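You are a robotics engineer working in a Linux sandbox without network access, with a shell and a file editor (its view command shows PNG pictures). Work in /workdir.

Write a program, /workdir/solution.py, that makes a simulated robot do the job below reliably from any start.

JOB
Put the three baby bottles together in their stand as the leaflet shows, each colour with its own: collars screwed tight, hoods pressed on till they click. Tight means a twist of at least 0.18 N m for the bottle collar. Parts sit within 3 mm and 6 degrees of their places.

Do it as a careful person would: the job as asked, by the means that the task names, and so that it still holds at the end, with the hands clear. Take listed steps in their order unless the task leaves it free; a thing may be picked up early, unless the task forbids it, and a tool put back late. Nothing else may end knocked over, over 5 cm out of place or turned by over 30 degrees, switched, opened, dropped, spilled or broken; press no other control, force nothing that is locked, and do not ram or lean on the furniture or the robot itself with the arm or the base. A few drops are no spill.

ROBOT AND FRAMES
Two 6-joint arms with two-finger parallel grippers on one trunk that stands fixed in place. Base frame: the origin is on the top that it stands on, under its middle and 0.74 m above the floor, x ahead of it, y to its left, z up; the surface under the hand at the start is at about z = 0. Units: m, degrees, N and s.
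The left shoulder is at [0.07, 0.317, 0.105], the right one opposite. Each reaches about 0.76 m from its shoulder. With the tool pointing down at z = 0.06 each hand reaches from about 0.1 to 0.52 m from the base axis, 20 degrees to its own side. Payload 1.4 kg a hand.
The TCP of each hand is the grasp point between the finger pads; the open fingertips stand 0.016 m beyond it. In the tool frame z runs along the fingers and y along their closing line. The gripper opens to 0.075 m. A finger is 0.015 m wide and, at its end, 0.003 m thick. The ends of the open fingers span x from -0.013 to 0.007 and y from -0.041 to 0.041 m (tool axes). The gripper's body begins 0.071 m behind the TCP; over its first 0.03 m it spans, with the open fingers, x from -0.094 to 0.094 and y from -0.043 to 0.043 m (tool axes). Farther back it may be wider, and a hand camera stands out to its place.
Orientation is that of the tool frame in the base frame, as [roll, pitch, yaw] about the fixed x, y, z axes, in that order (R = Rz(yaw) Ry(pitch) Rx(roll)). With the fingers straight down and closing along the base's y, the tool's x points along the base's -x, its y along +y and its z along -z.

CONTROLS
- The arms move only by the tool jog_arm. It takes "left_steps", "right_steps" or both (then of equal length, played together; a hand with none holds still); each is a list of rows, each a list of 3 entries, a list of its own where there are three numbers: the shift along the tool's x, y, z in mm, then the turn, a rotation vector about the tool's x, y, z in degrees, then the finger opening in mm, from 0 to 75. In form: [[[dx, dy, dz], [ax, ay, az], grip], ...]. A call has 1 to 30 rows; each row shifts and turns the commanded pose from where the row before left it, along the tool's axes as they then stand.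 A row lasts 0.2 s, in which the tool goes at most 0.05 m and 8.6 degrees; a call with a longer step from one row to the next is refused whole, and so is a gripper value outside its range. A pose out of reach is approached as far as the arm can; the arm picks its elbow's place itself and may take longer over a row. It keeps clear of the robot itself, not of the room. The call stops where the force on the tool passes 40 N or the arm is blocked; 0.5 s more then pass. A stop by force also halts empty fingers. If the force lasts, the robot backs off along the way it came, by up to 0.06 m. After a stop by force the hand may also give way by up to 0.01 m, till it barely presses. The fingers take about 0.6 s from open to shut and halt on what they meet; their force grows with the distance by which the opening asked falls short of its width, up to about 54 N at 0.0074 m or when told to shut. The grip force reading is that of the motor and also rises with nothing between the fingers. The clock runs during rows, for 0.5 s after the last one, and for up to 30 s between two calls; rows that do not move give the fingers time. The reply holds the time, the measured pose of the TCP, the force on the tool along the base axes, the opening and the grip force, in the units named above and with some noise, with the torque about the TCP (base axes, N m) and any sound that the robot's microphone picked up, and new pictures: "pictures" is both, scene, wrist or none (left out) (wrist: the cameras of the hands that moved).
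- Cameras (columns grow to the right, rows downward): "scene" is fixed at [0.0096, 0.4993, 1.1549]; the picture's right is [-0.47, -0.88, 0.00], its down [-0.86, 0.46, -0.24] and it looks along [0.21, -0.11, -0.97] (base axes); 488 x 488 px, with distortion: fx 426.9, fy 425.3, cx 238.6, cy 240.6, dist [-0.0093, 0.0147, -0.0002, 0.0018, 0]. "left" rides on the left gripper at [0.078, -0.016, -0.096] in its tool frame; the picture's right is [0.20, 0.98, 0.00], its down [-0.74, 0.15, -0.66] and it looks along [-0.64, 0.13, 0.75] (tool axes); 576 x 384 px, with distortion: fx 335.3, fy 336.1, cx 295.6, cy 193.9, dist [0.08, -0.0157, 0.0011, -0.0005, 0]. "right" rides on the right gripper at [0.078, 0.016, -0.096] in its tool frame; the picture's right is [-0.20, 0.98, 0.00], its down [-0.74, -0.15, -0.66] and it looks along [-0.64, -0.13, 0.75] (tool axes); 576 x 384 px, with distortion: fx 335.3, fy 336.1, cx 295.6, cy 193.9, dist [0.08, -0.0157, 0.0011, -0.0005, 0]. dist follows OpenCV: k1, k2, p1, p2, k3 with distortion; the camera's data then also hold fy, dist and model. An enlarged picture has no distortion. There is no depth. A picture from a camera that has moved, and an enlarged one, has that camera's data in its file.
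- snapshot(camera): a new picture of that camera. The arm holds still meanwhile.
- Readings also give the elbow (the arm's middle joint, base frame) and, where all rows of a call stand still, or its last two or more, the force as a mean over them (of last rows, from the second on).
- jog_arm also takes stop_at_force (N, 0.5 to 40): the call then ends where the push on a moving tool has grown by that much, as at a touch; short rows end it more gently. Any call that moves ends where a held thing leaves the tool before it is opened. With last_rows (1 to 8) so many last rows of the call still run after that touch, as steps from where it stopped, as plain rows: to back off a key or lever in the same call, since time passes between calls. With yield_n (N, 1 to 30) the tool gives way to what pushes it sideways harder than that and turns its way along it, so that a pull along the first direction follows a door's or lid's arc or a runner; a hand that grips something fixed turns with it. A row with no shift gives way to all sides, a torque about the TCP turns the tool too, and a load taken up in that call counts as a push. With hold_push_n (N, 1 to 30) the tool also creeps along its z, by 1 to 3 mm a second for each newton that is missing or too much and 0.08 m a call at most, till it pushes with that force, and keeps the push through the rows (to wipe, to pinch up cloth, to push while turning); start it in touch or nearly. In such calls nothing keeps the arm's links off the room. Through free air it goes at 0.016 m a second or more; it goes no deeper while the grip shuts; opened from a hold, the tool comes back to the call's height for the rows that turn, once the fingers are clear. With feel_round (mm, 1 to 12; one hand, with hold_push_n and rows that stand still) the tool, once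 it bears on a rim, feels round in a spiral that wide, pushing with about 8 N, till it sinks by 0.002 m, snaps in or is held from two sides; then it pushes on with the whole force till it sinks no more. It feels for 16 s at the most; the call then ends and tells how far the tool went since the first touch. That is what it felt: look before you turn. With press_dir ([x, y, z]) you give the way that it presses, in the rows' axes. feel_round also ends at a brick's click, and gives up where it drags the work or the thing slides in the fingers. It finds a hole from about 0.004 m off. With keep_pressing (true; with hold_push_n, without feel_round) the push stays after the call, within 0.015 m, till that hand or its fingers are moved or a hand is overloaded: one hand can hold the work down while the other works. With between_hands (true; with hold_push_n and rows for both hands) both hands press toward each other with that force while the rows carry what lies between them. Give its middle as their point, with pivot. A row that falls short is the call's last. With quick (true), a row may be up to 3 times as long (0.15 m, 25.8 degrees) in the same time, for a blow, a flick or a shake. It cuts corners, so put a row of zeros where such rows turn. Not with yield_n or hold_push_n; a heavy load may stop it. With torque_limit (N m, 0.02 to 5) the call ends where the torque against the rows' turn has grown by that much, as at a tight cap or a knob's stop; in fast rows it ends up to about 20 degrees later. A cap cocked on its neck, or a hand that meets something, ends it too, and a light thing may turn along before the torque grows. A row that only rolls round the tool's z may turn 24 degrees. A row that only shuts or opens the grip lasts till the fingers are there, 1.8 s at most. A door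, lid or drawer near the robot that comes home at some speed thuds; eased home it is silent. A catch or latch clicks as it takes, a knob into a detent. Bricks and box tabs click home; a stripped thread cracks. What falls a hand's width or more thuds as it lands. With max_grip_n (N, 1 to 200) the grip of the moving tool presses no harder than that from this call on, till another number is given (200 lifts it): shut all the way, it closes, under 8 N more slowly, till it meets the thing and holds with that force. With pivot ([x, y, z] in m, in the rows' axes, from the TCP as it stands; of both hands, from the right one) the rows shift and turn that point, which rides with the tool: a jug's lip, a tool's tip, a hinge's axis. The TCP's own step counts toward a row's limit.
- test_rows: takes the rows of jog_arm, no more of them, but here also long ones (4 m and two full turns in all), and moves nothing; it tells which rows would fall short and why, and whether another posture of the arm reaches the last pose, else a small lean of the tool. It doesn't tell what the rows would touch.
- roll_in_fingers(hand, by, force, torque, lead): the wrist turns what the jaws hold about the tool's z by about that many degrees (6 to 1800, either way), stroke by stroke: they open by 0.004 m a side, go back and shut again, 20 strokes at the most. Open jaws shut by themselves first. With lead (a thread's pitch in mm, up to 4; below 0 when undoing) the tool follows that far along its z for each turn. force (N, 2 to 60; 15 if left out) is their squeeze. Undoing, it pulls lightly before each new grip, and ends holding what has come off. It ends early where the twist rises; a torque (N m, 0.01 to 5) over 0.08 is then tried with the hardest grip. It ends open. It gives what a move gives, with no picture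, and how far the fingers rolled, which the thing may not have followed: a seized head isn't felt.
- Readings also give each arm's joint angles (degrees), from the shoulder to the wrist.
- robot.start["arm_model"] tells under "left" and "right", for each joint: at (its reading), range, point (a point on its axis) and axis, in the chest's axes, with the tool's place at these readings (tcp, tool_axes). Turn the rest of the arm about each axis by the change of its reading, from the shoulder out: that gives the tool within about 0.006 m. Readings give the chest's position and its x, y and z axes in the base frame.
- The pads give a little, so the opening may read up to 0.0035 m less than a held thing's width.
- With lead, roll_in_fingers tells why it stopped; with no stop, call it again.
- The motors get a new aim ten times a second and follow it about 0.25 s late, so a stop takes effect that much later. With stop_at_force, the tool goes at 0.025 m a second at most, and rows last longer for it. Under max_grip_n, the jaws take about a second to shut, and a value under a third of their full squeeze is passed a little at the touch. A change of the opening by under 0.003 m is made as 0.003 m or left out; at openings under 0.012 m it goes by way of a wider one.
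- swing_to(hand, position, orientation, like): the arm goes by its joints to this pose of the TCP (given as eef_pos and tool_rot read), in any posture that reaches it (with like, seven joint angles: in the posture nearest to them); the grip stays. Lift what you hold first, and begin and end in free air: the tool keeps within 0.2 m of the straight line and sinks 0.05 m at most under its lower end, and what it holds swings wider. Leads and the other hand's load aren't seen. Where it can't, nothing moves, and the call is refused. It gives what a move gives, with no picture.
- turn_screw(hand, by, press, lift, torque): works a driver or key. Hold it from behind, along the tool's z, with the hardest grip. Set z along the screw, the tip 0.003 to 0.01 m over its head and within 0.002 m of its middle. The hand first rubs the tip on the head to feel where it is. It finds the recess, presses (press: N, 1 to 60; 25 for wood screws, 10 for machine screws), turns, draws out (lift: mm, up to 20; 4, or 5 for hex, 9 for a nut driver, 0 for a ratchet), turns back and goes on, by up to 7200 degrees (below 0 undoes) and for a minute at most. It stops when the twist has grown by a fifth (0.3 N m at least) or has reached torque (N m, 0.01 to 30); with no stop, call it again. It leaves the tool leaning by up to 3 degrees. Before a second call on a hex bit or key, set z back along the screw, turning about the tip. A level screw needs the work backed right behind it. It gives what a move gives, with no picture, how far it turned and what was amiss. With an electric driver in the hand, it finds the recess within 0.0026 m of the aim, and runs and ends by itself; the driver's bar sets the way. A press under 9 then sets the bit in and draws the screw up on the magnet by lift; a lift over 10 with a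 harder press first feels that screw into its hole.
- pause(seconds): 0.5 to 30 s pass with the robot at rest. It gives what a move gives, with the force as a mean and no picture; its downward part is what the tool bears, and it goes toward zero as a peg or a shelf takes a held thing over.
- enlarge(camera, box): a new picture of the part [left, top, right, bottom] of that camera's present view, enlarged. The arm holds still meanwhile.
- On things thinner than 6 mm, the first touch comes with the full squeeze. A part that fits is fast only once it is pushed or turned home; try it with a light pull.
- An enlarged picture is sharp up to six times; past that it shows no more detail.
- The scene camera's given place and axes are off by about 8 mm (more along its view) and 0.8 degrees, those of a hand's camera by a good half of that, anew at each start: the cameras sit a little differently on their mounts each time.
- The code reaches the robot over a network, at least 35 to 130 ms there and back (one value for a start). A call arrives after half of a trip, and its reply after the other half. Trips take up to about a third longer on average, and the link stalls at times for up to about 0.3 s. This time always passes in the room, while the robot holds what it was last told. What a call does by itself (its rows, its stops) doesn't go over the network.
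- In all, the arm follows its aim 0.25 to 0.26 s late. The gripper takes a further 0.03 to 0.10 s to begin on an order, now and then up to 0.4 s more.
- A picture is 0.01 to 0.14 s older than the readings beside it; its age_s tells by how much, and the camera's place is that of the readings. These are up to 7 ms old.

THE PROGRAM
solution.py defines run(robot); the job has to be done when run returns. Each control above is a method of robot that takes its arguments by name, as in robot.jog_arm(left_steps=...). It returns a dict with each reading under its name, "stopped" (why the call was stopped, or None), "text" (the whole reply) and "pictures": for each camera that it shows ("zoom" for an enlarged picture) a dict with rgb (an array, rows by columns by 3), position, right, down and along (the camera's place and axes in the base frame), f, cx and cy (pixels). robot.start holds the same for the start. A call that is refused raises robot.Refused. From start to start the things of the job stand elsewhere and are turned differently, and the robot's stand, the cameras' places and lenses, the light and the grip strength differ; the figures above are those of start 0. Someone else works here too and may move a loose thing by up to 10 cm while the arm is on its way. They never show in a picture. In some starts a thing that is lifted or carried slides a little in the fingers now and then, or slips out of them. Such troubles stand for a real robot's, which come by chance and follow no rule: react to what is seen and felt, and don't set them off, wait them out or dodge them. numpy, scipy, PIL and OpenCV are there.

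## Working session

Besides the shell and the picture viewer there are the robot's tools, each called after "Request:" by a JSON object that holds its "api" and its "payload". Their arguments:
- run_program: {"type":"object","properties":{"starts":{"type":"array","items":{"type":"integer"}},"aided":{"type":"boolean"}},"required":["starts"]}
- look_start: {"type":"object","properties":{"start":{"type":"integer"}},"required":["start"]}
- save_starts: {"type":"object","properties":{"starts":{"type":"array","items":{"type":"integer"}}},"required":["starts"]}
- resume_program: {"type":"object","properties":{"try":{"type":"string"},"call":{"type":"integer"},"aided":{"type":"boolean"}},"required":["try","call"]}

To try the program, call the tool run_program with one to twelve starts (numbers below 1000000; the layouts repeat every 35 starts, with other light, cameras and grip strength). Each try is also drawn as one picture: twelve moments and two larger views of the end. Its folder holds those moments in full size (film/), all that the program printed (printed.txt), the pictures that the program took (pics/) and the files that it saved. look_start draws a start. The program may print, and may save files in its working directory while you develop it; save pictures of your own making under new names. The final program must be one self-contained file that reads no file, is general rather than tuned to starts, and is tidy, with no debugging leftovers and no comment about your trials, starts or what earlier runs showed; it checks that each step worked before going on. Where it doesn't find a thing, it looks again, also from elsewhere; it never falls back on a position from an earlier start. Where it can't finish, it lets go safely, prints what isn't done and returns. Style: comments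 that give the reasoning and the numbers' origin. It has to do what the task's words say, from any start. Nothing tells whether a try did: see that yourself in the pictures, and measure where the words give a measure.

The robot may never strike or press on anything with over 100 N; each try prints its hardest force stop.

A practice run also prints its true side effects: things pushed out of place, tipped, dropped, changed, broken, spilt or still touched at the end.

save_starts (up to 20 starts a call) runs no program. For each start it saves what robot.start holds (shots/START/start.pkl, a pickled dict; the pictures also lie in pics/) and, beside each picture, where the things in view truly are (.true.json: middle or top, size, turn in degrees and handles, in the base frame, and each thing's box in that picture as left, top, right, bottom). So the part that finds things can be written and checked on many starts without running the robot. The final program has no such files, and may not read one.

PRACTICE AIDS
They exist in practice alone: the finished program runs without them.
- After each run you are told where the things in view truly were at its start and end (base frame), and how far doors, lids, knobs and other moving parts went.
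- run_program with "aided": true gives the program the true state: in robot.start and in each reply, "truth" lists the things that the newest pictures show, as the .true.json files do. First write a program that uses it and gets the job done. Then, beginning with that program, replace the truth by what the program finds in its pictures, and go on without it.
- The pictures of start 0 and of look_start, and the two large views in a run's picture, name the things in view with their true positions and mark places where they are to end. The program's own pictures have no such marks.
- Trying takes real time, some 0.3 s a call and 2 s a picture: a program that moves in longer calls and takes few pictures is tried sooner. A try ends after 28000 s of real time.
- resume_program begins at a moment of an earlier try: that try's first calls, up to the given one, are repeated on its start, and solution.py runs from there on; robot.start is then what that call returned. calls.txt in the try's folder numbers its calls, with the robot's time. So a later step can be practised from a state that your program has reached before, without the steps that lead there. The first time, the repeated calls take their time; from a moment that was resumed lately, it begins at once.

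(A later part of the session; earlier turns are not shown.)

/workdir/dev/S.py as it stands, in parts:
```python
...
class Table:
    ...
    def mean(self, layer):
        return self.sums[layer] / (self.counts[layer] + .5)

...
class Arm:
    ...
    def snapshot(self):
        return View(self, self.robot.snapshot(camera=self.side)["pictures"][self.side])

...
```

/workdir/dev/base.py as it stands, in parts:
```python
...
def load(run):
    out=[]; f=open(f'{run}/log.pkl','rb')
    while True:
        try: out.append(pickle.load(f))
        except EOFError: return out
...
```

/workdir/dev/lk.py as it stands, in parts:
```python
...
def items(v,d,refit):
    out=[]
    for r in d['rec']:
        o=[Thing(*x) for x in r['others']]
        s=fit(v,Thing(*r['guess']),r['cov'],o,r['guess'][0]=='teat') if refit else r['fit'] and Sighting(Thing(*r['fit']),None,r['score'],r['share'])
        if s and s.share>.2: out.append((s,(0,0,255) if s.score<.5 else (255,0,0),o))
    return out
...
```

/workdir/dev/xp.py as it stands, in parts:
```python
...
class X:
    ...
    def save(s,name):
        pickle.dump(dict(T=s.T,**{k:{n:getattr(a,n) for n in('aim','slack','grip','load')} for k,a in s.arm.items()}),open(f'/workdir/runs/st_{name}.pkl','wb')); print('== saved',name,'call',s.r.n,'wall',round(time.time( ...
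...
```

View /workdir/v/ends.png

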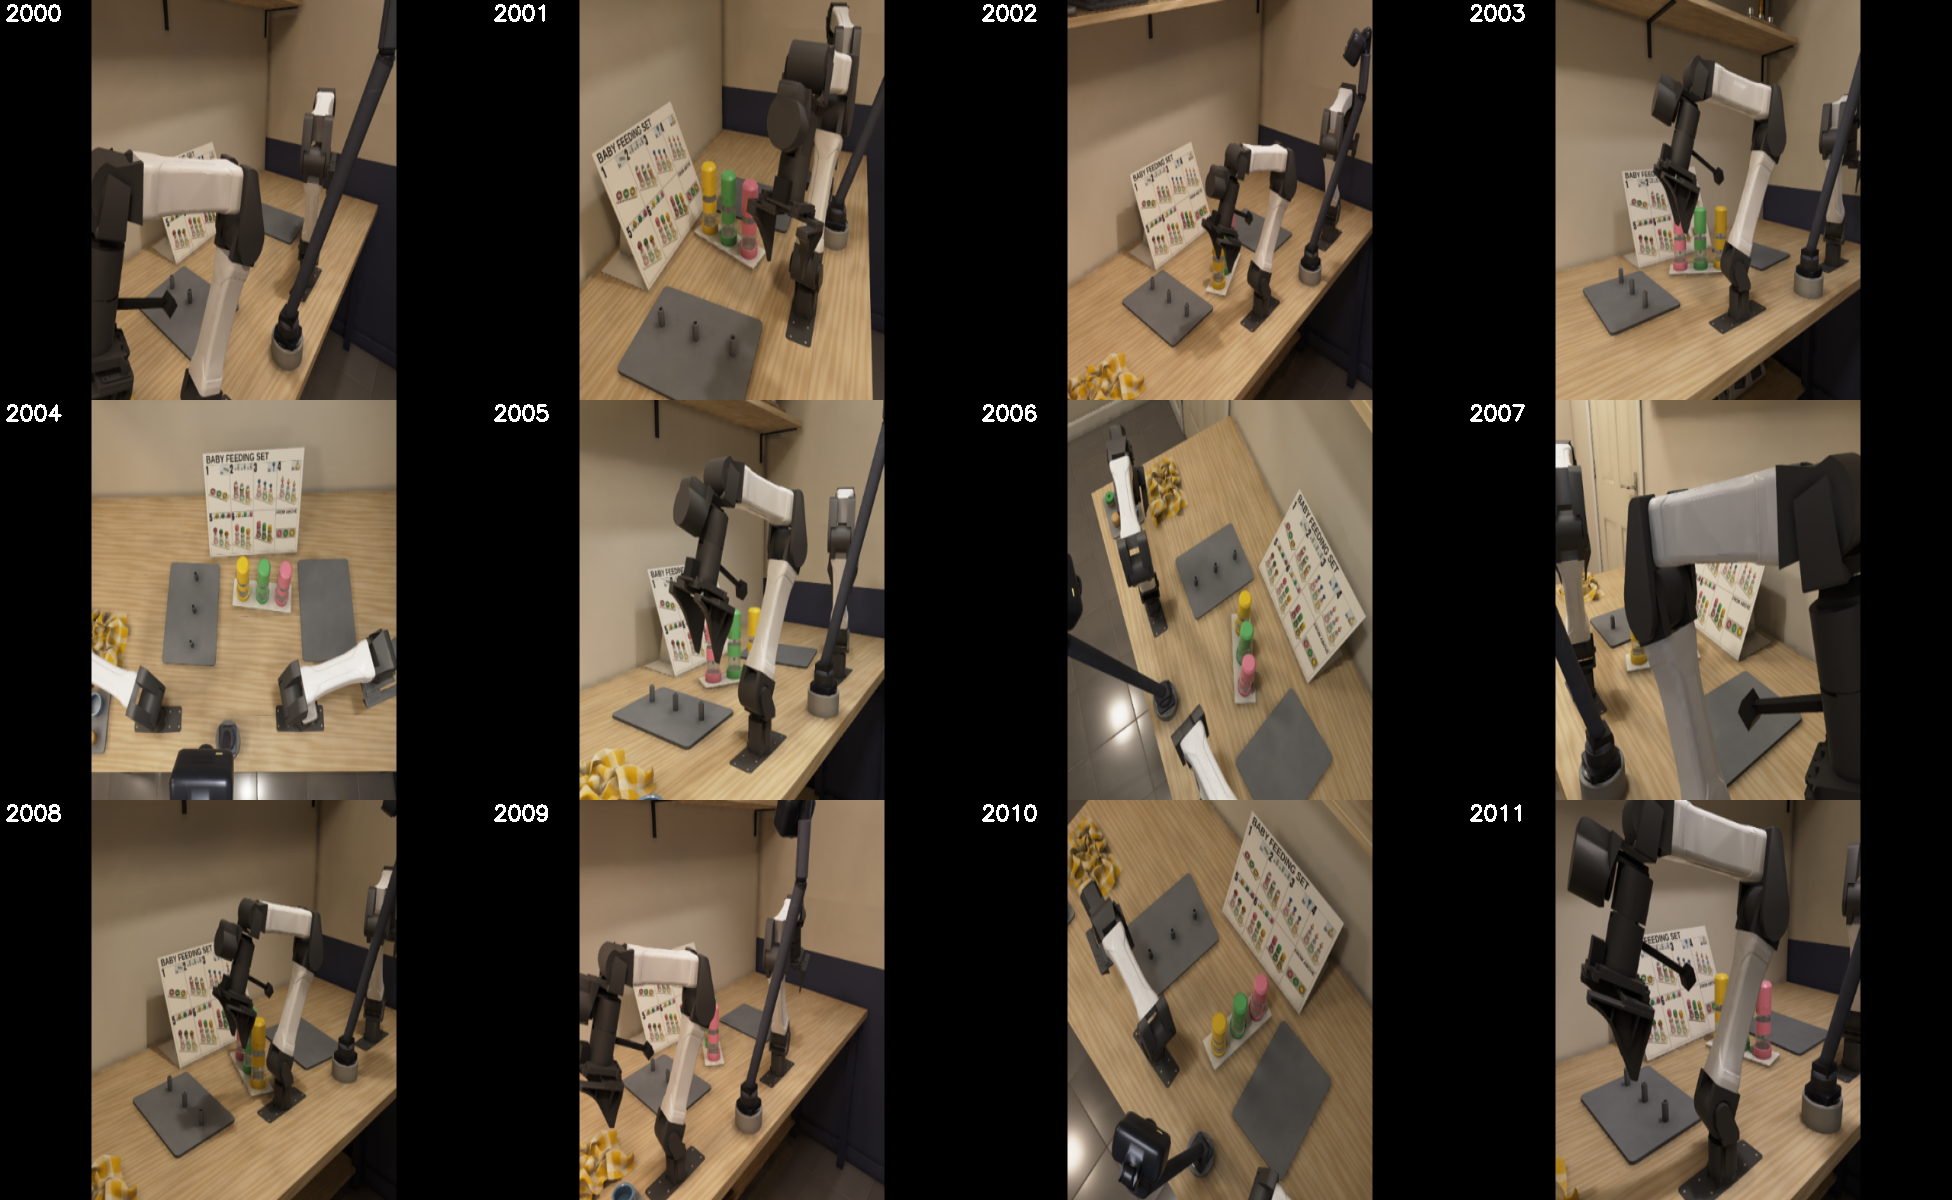

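View /workdir/v/b.png

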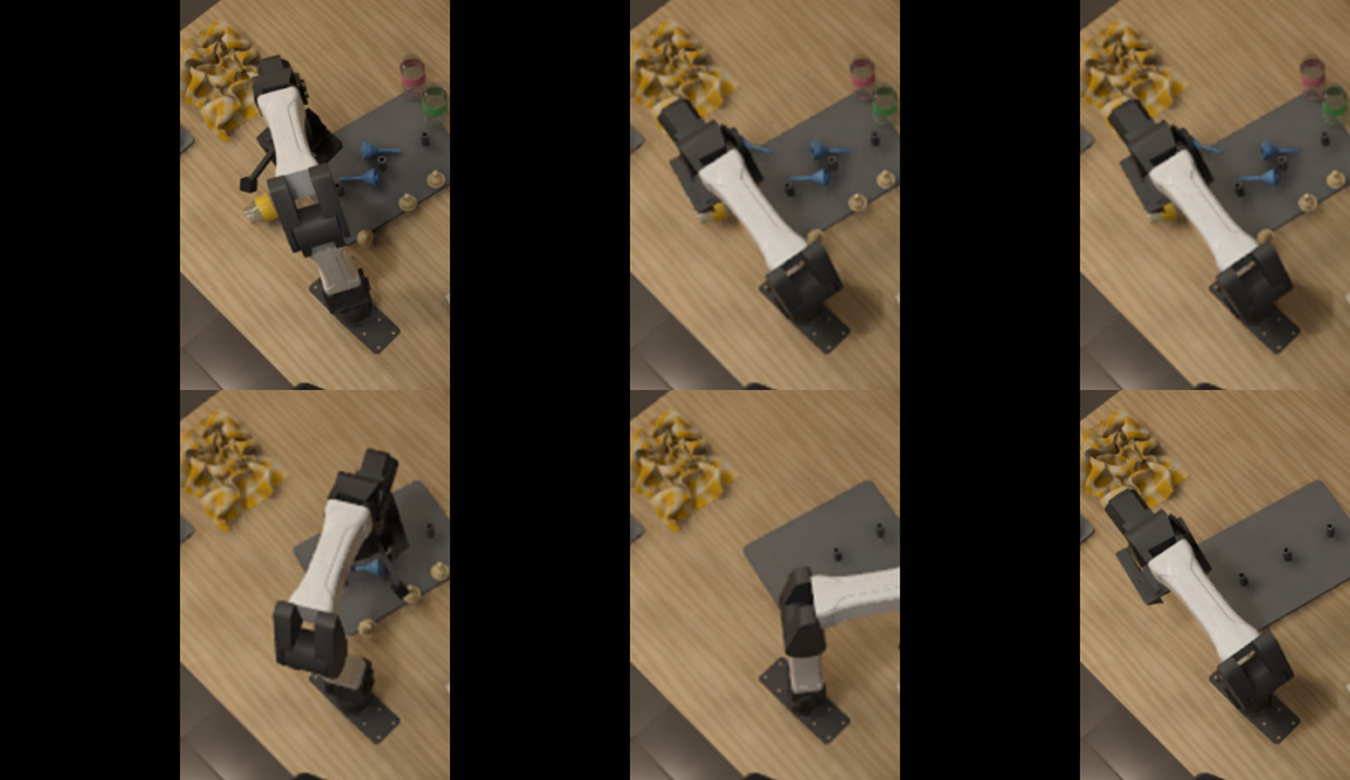

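```bash
cd /workdir; cat > dev/audit.py <<'EOF'
# for each start of a final run: hand pictures that show the stand best, in several stretches of the run
import sys,glob,os,json,re
import numpy as np, cv2
from PIL import Image
run=sys.argv[1]; stands=eval(sys.argv[2]); out=sys.argv[3] if len(sys.argv)>3 else 'a'
rows=[]
for n,(x,y,yaw) in stands.items():
    d=f'/workdir/runs/{run}_start{n}'
    fs=sorted([f for f in glob.glob(d+'/pics/*.json') if 'scene' not in f],key=lambda f:int(os.path.basename(f).split('_')[0]))
    nums=np.array([int(os.path.basename(f).split('_')[0]) for f in fs]); N=nums.max()
    u=np.array([np.cos(np.radians(yaw)),np.sin(np.radians(yaw)),0])
    P=np.array([[x,y,z]+k*.088*u for k in(-1,0,1) for z in (.07,.15)])
    tiles=[]
    for lo,hi in ((.3,.42),(.42,.56),(.62,.8),(.93,1.01)):
        best=None
        for f,k in zip(fs,nums):
            if not lo*N<=k<hi*N: continue
            c=json.load(open(f)); R=np.array([c['right'],c['down'],c['along']]); L=(P-c['position'])@R.T
            if L[:,2].min()<.03: continue
            px=L[:,:2]/L[:,2:]*c['f']+[c['cx'],c['cy']]
            m=np.minimum(np.minimum(px[:,0],576-px[:,0]),np.minimum(px[:,1],300-px[:,1]))
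            s=np.clip(m,-60,30).sum()-200*L[:,2].mean()+.3*(k-lo*N)
            if best is None or s>best[0]: best=s,f,k
        a=np.array(Image.open(best[1][:-4]+'png').convert('RGB'))[:340].copy() if best else np.zeros((340,576,3),np.uint8)
        a=cv2.resize(a,(480,283),interpolation=cv2.INTER_AREA)
        if best: cv2.putText(a,f'{n} #{best[2]}',(5,18),0,.6,(255,255,255),2)
        tiles.append(a)
    rows.append(np.hstack(tiles))
Image.fromarray(np.vstack(rows)).save(f'/workdir/v/{out}.png')
EOF
python3 dev/audit.py 035 "{2000:(.417,-.289,-37),2001:(.356,.16,-15),2002:(.313,.235,113),2003:(.39,.202,-125),2007:(.351,.293,157),2008:(.262,.273,158)}" a
python3 dev/audit.py 035 "{2004:(.419,-.152,84),2005:(.376,-.027,-121),2006:(.354,-.032,65),2009:(.401,-.225,-40),2010:(.323,.112,166),2011:(.384,-.101,13)}" b
```

```text
(no output)
```

View /workdir/v/a.png

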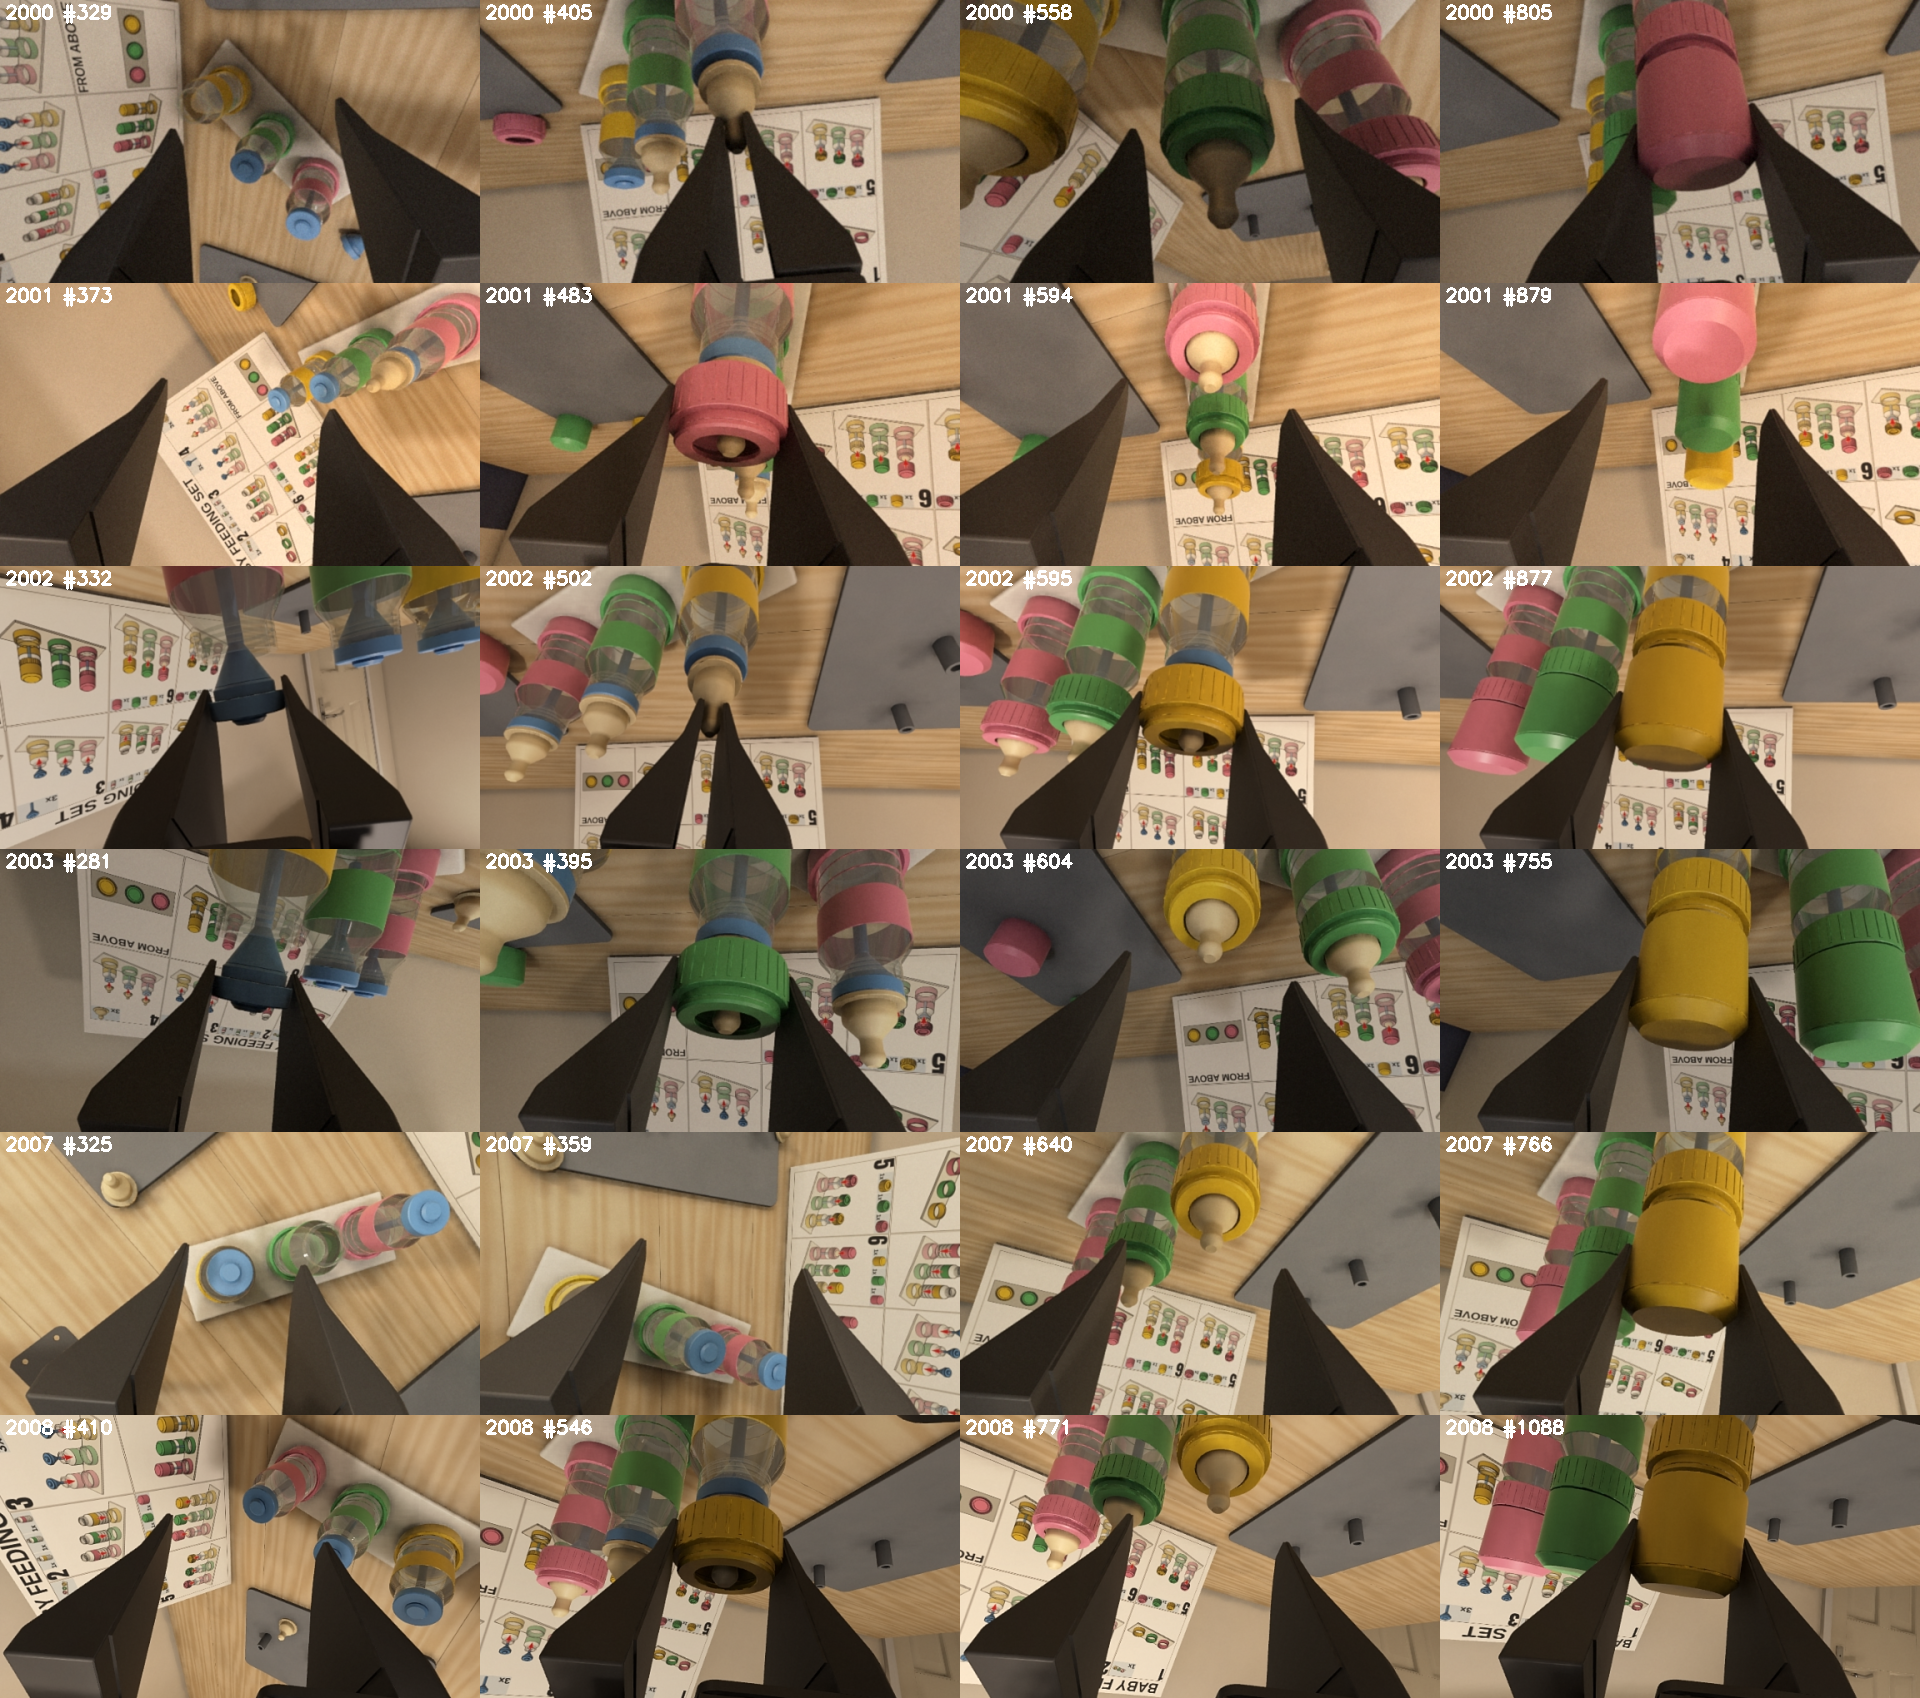

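View /workdir/v/b.png

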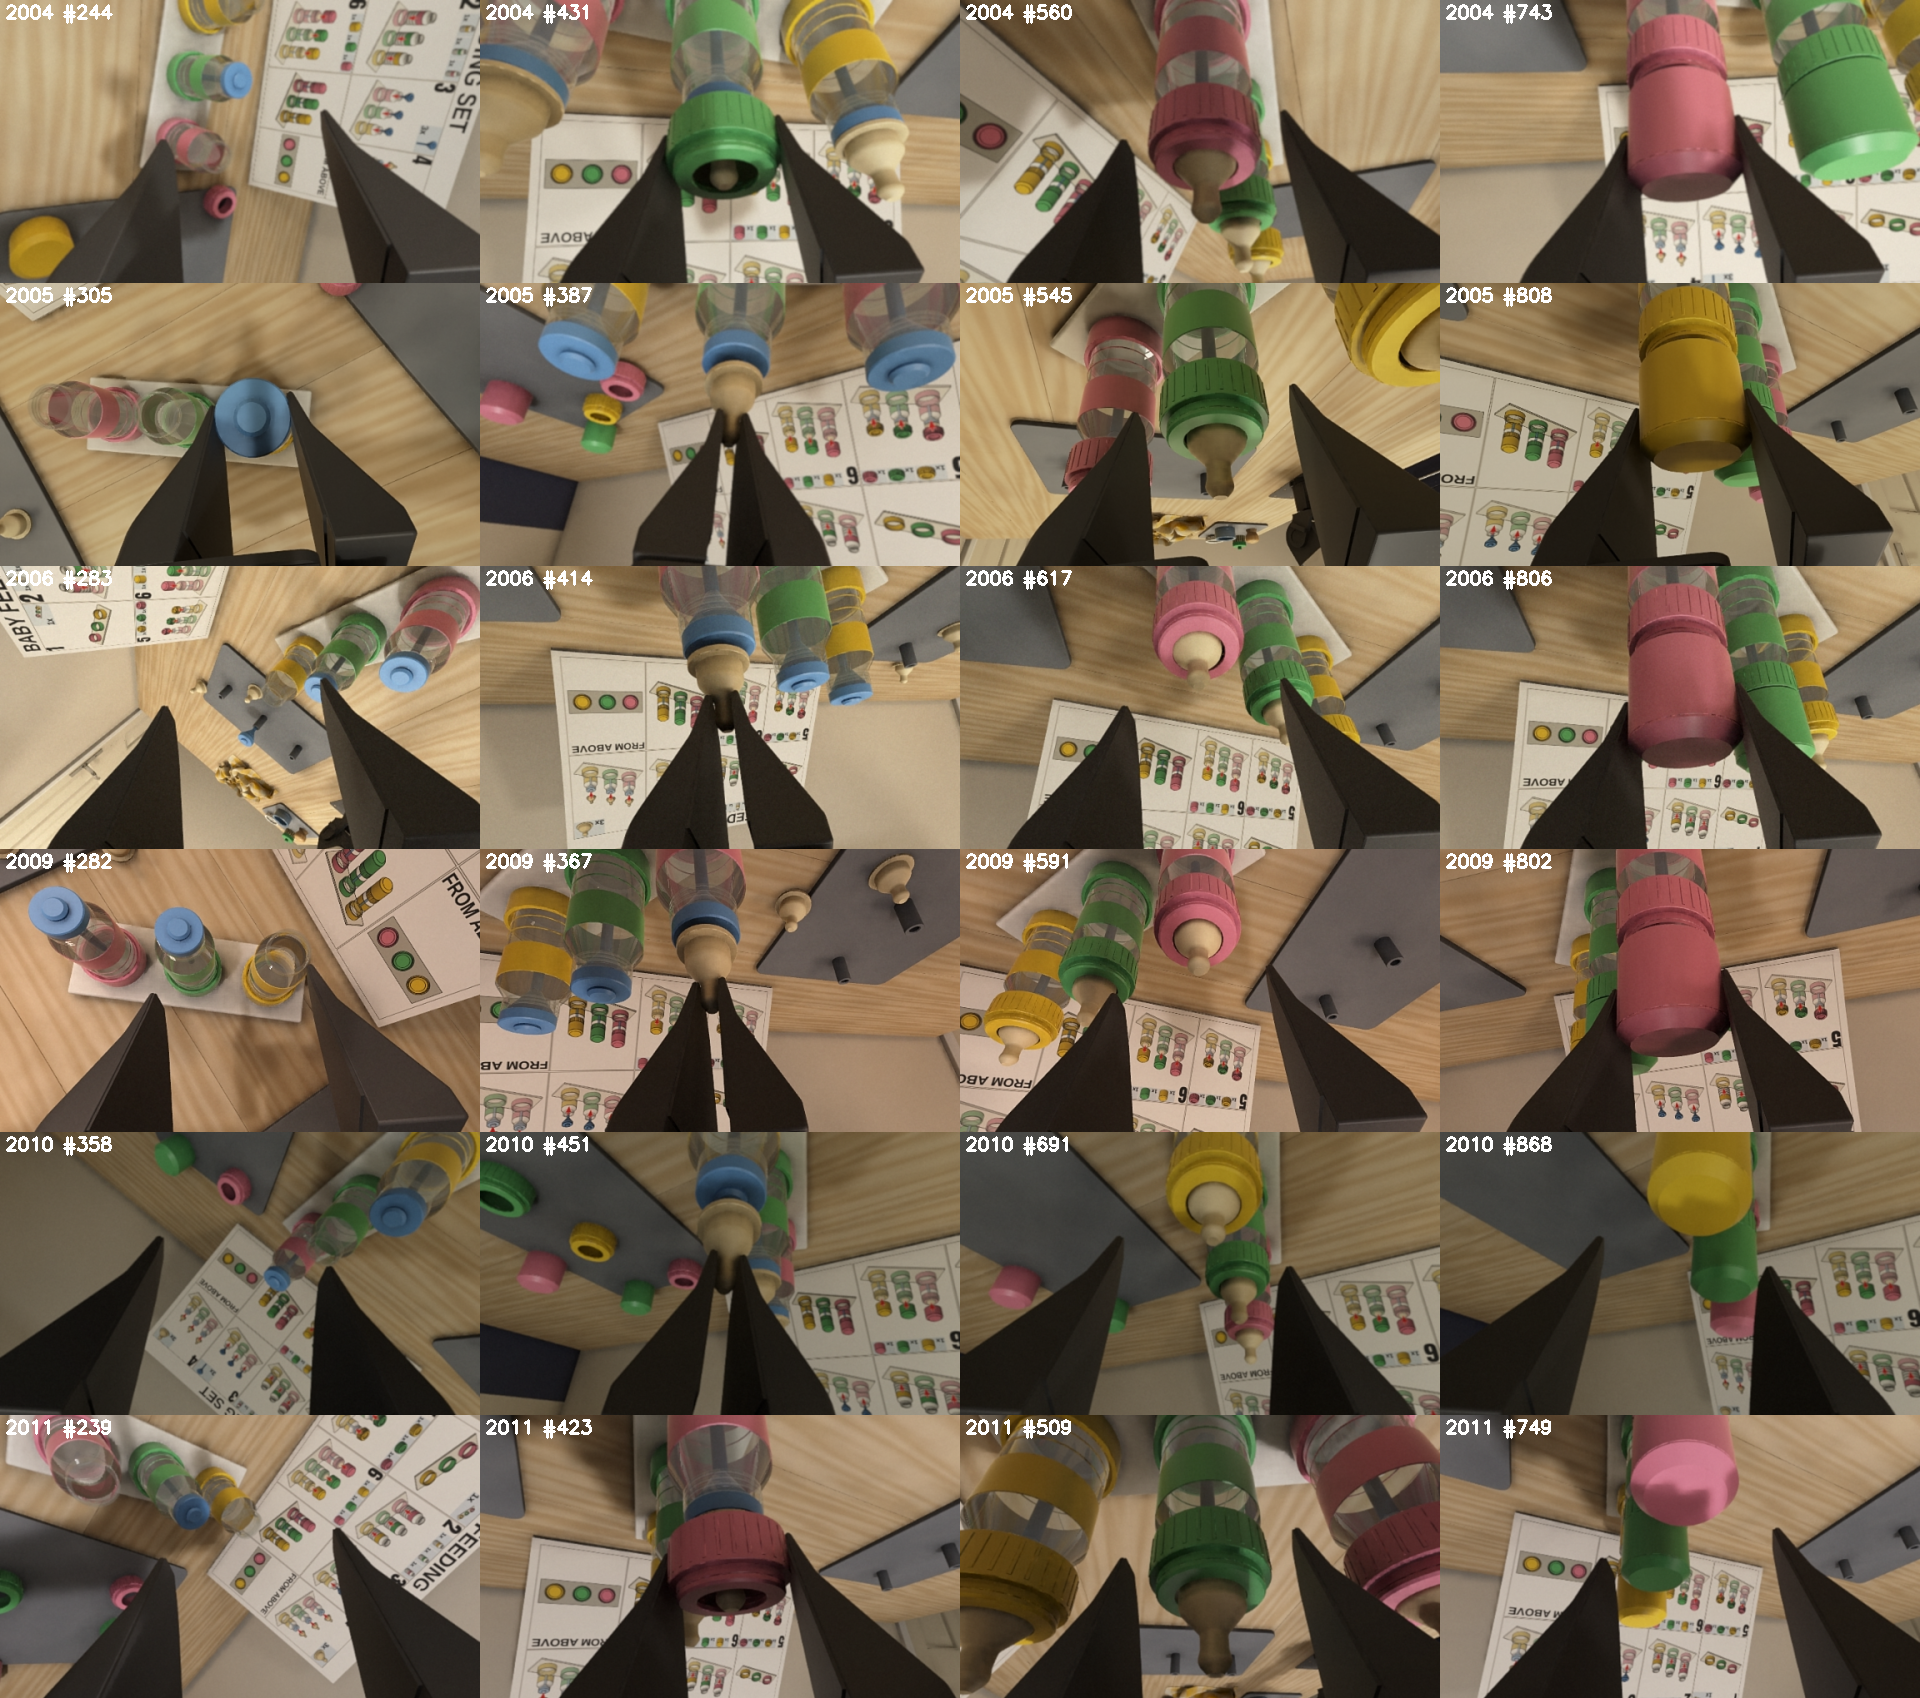

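```bash
cd /workdir; cat > dev/seq.py <<'EOF'
import sys,glob,os
import numpy as np, cv2
from PIL import Image
d,a,b=f'/workdir/runs/{sys.argv[1]}',int(sys.argv[2]),int(sys.argv[3]); step=int(sys.argv[4]) if len(sys.argv)>4 else 1
out=sys.argv[5] if len(sys.argv)>5 else 'a'
fs=sorted([f for f in glob.glob(d+'/pics/*.png') if 'scene' not in f and a<=int(os.path.basename(f).split('_')[0])<=b],key=lambda f:int(os.path.basename(f).split('_')[0]))[::step]
t=[]
for f in fs:
    im=cv2.resize(np.array(Image.open(f).convert('RGB'))[:340],(320,189),interpolation=cv2.INTER_AREA)
    im=np.uint8(np.clip((im/255.)**.75*255,0,255)).copy()
    cv2.putText(im,os.path.basename(f)[:-4],(4,15),0,.5,(255,255,255),2); t.append(im)
while len(t)%6: t.append(t[0]*0)
Image.fromarray(np.vstack([np.hstack(t[i:i+6]) for i in range(0,len(t),6)])).save(f'/workdir/v/{out}.png'); print(len(fs))
EOF
python3 dev/seq.py 035_start2008 555 740 1 a; python3 dev/seq.py 035_start2010 195 320 1 b; grep -v -E "jog_arm$|snapshot$" runs/035_start2008/calls.txt | head
```

```text
37
37
```

View /workdir/v/a.png

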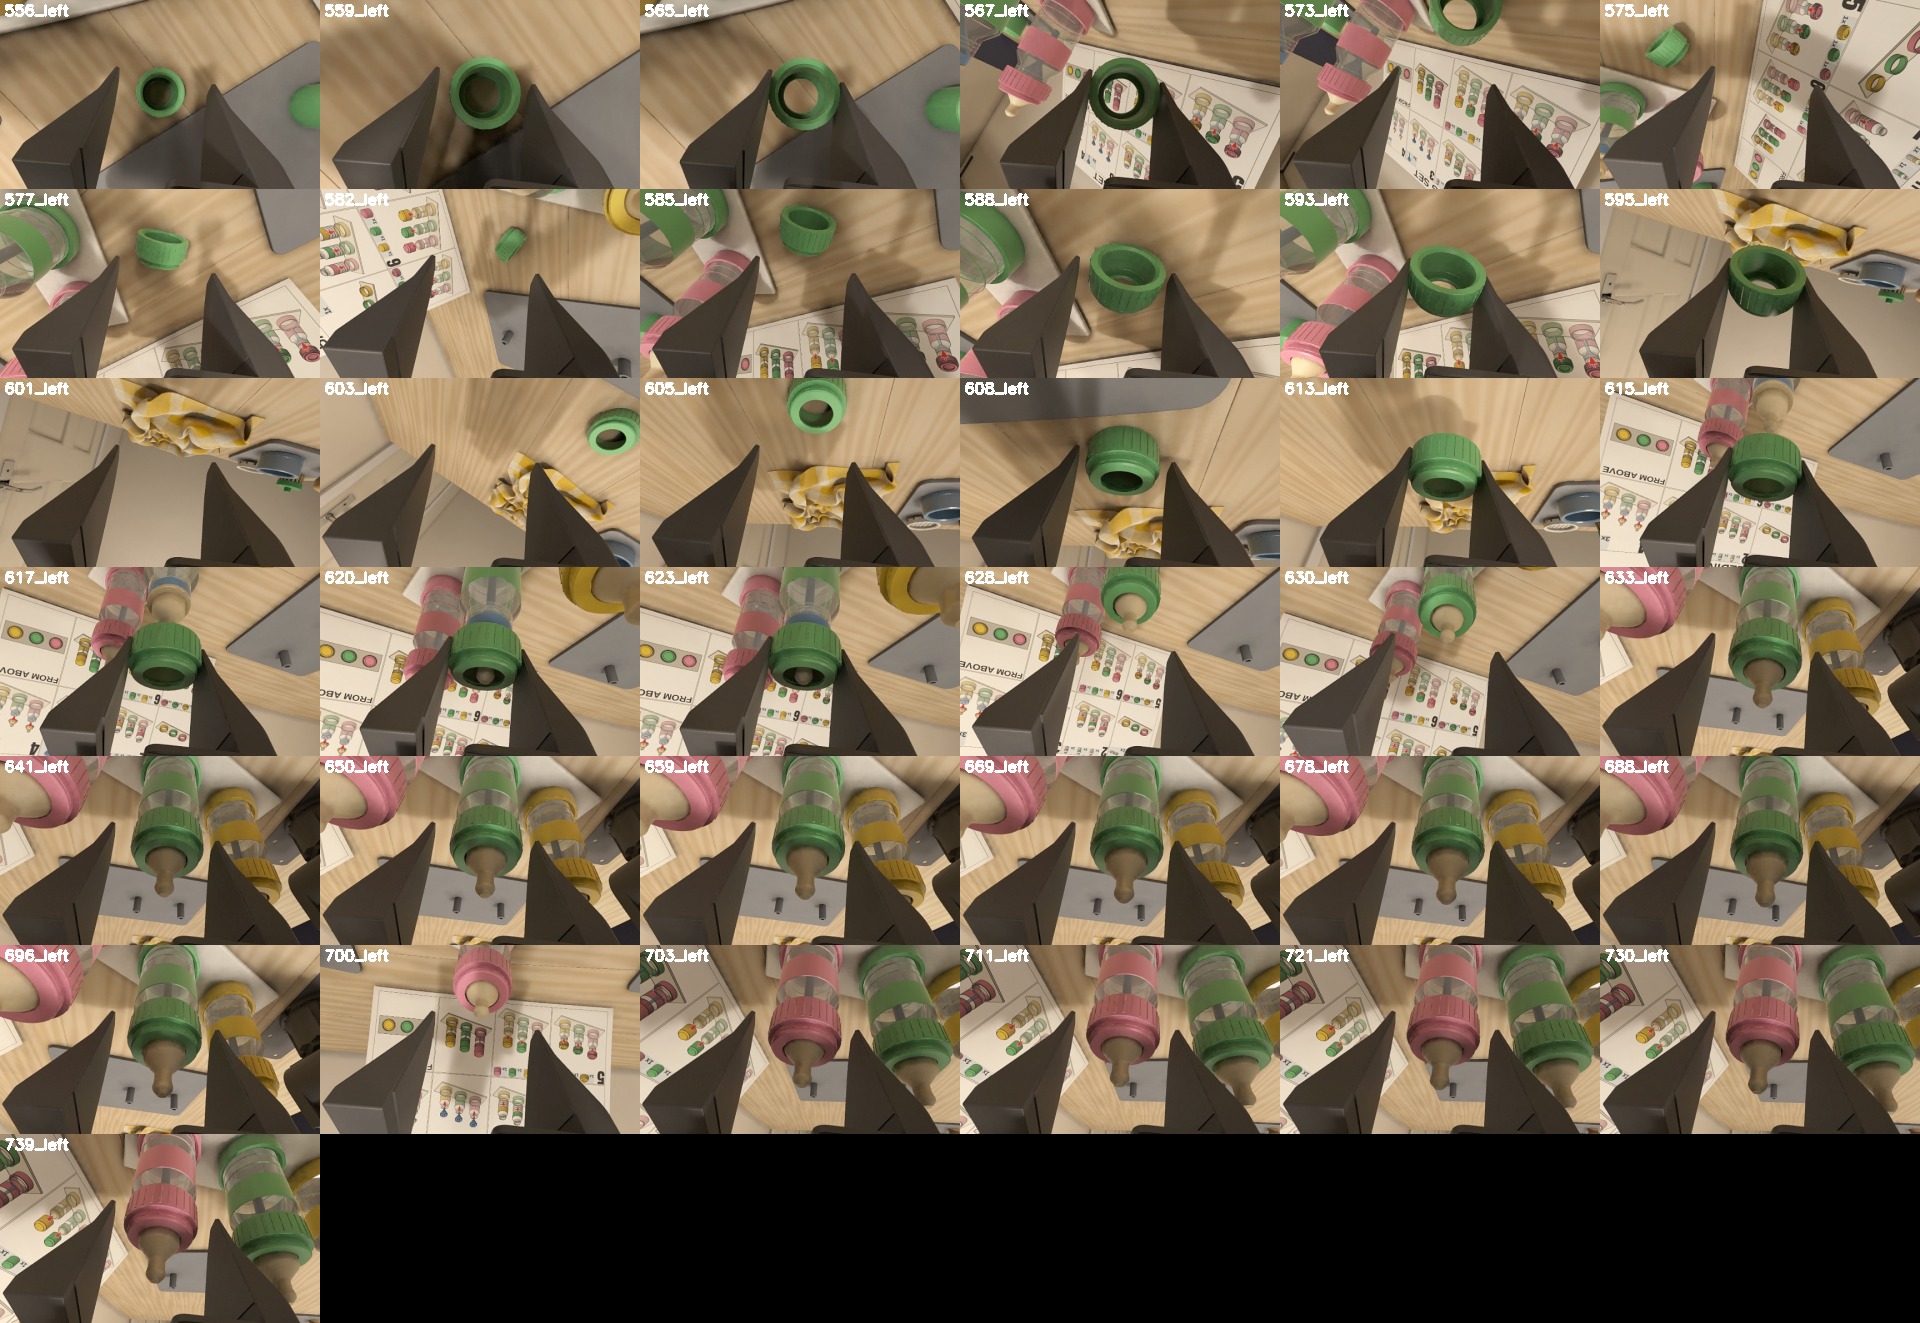

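View /workdir/v/b.png

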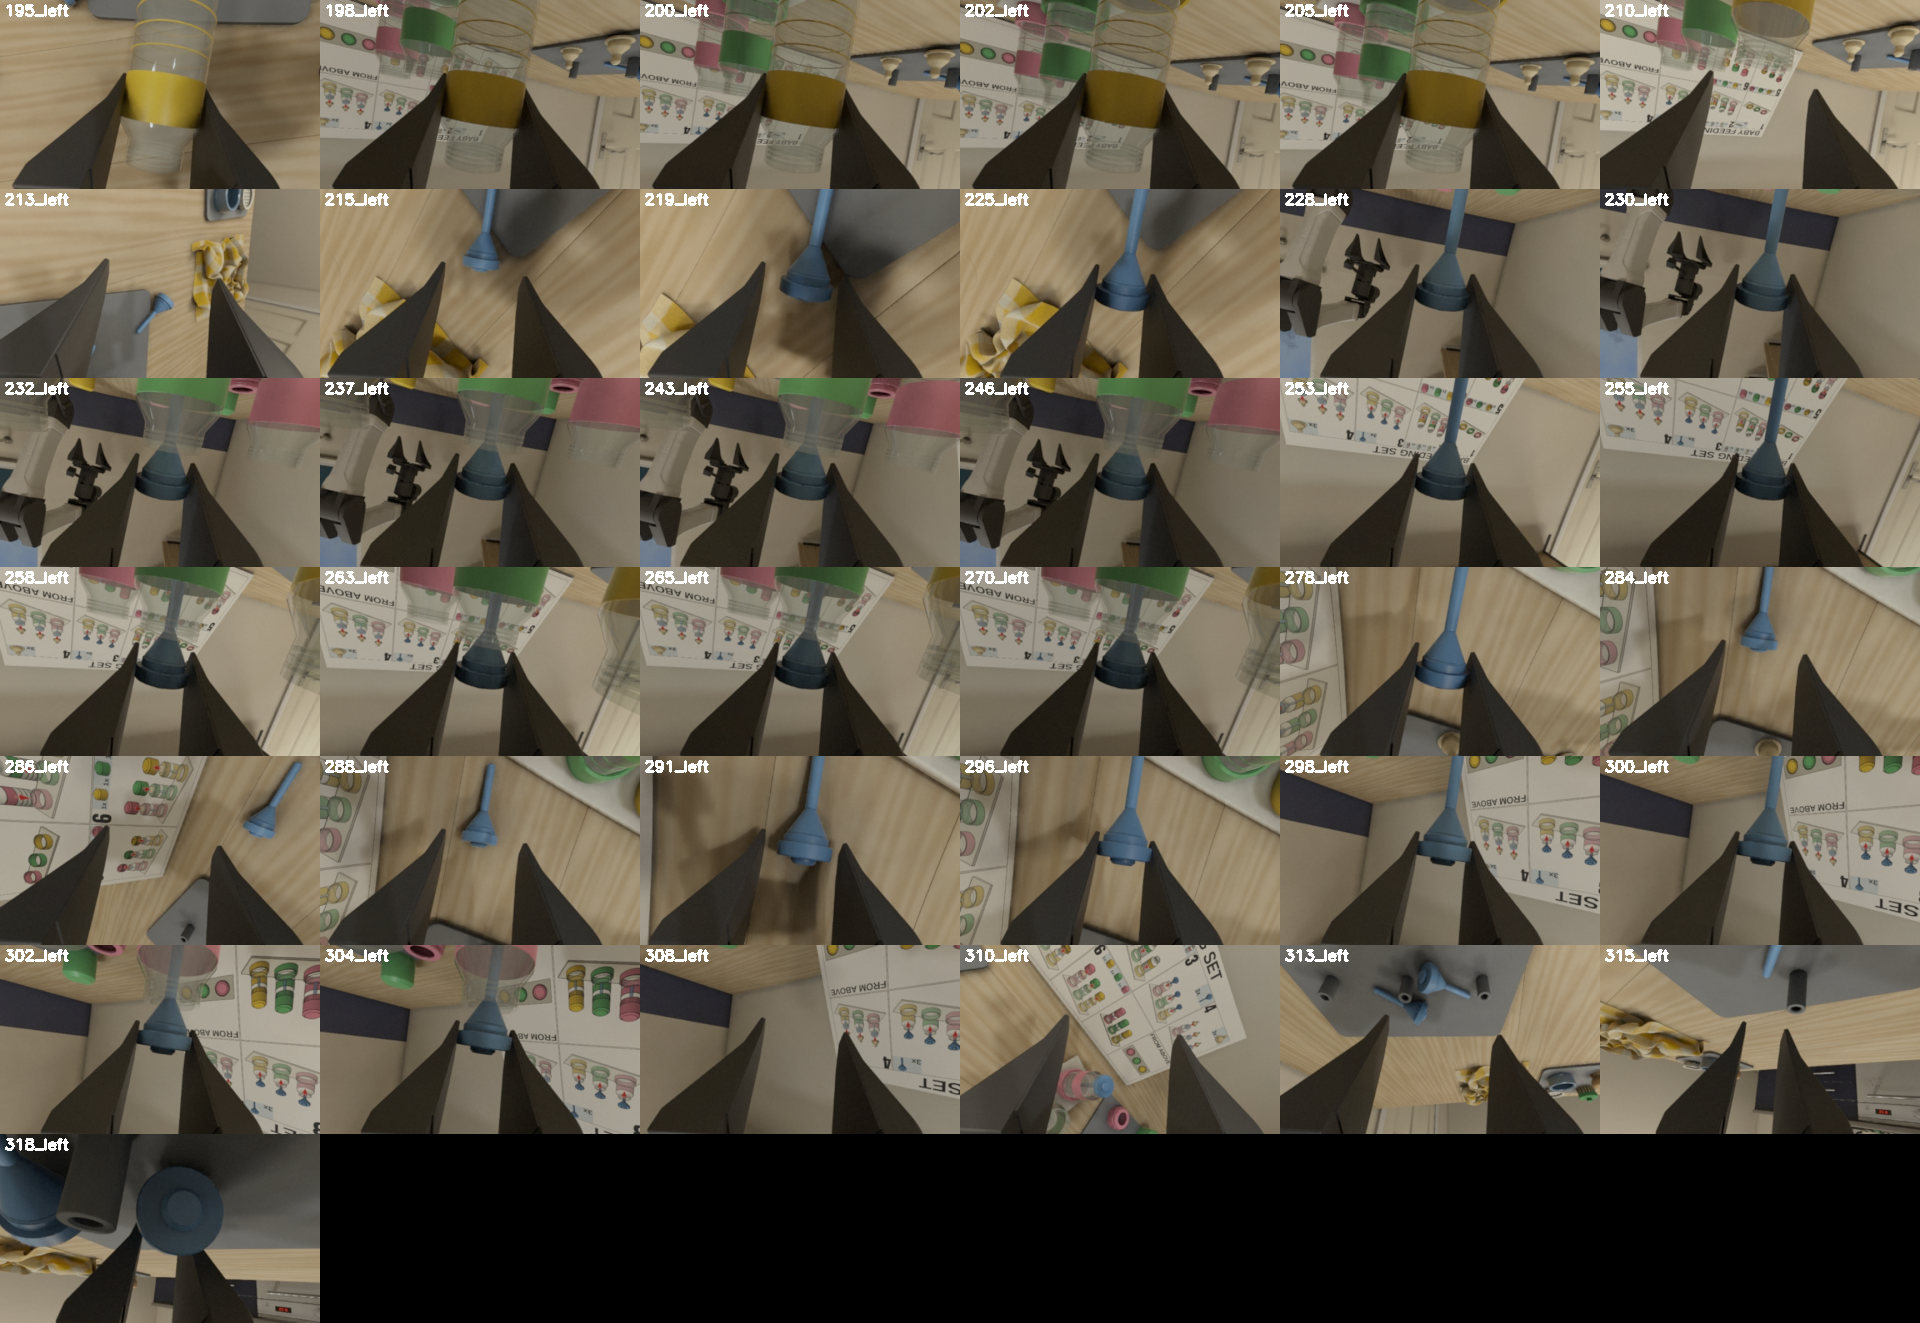

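```bash
cd /workdir; sed -n 560,580p runs/035_start2008/calls.txt; ls runs/035_start2008/pics | awk -F_ '$1>=555 && $1<=595' | grep png | tr '\n' ' '; echo; ls runs/035_start2008/pics | grep png | awk -F_ '{print $1}' | sort -n | uniq | wc -l;  grep -c snapshot runs/035_start2008/calls.txt; grep -n snapshot runs/035_start2008/calls.txt | awk '{print NR": "$1}' | sed -n 150,175p | tr '\n' ' '; ls runs/035_start2008/pics | grep png | awk -F_ '{print $1}' | sort -n | uniq | awk 'NR>1{print NR-1": "$1}' | sed -n 150,175p | tr '\n' ' '
```

```text
560 919.3 s jog_arm
561 921.3 s jog_arm
562 921.4 s snapshot
563 925.5 s jog_arm
564 925.5 s snapshot
565 926.8 s jog_arm
566 926.8 s snapshot
567 928.5 s jog_arm
568 929.5 s jog_arm
569 929.5 s snapshot
570 930.6 s jog_arm
571 930.6 s snapshot
572 933.3 s jog_arm
573 934.4 s jog_arm
574 935.6 s jog_arm
575 937.5 s jog_arm
576 937.5 s snapshot
577 939.1 s jog_arm
578 939.2 s snapshot
579 941.2 s jog_arm
580 944.4 s jog_arm
556_left.png 559_left.png 565_left.png 567_left.png 573_left.png 575_left.png 577_left.png 582_left.png 585_left.png 588_left.png 593_left.png 595_left.png 
282
281
150: 398:398 151: 402:402 152: 404:404 153: 406:406 154: 408:408 155: 412:412 156: 414:414 157: 416:416 158: 420:420 159: 426:426 160: 428:428 161: 431:431 162: 434:434 163: 437:437 164: 441:441 165: 443:443 166: 445:445 167: 448:448 168: 453:453 169: 459:459 170: 461:461 171: 465:465 172: 469:469 173: 471:471 174: 473:473 175: 475:475 150: 444 151: 448 152: 450 153: 452 154: 454 155: 458 156: 460 157: 463 158: 467 159: 473 160: 475 161: 478 162: 481 163: 484 164: 488 165: 490 166: 492 167: 496 168: 501 169: 507 170: 509 171: 513 172: 517 173: 519 174: 521 175: 523 
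```

```bash
cd /workdir; python3 - <<'EOF'
import glob,os
d='/workdir/runs/035_start2008'
calls=[l.split() for l in open(d+'/calls.txt')]
snaps=[int(c[0]) for c in calls if c[-1]=='snapshot']
pics=sorted({int(os.path.basename(f).split('_')[0]) for f in glob.glob(d+'/pics/*.png')})[1:]
m=dict(zip(pics,snaps))
print([(p,m[p]) for p in pics if 540<p<600])
for c in calls[m[573]-1:m[588]]: print(c)
EOF
```

```text
[(541, 492), (543, 494), (546, 497), (551, 502), (553, 504), (556, 506), (559, 509), (565, 515), (567, 517), (573, 523), (575, 525), (577, 527), (582, 532), (585, 534), (588, 537), (593, 542), (595, 544)]
['523', '858.1', 's', 'snapshot']
['524', '861.8', 's', 'jog_arm']
['525', '861.8', 's', 'snapshot']
['526', '867.3', 's', 'jog_arm']
['527', '867.5', 's', 'snapshot']
['528', '869.4', 's', 'jog_arm']
['529', '870.6', 's', 'jog_arm']
['530', '872.1', 's', 'jog_arm']
['531', '876.5', 's', 'jog_arm']
['532', '876.6', 's', 'snapshot']
['533', '883.6', 's', 'jog_arm']
['534', '883.7', 's', 'snapshot']
['535', '885.2', 's', 'jog_arm']
['536', '887.7', 's', 'jog_arm']
['537', '887.7', 's', 'snapshot']
```

```bash
cd /workdir; cat > solution.py <<'EOF'
import numpy as np
def run(robot):
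    print(robot.start["text"])
    for c in ("scene","left"): robot.snapshot(camera=c)
    print(robot.pause(seconds=.5)["text"])
EOF
cat runs/035_start2008/pics/577_left.json; echo
```

```text
{"position": [0.2841, 0.3897, 0.2163], "right": [0.5499, 0.8332, 0.0579], "down": [0.7184, -0.5072, 0.476], "along": [0.426, -0.2202, -0.8775], "f": 335.3, "cx": 295.6, "cy": 193.9, "fy": 336.1, "dist": [0.08, -0.0157, 0.0011, -0.0005, 0], "model": "radial", "age_s": 0.035}
```

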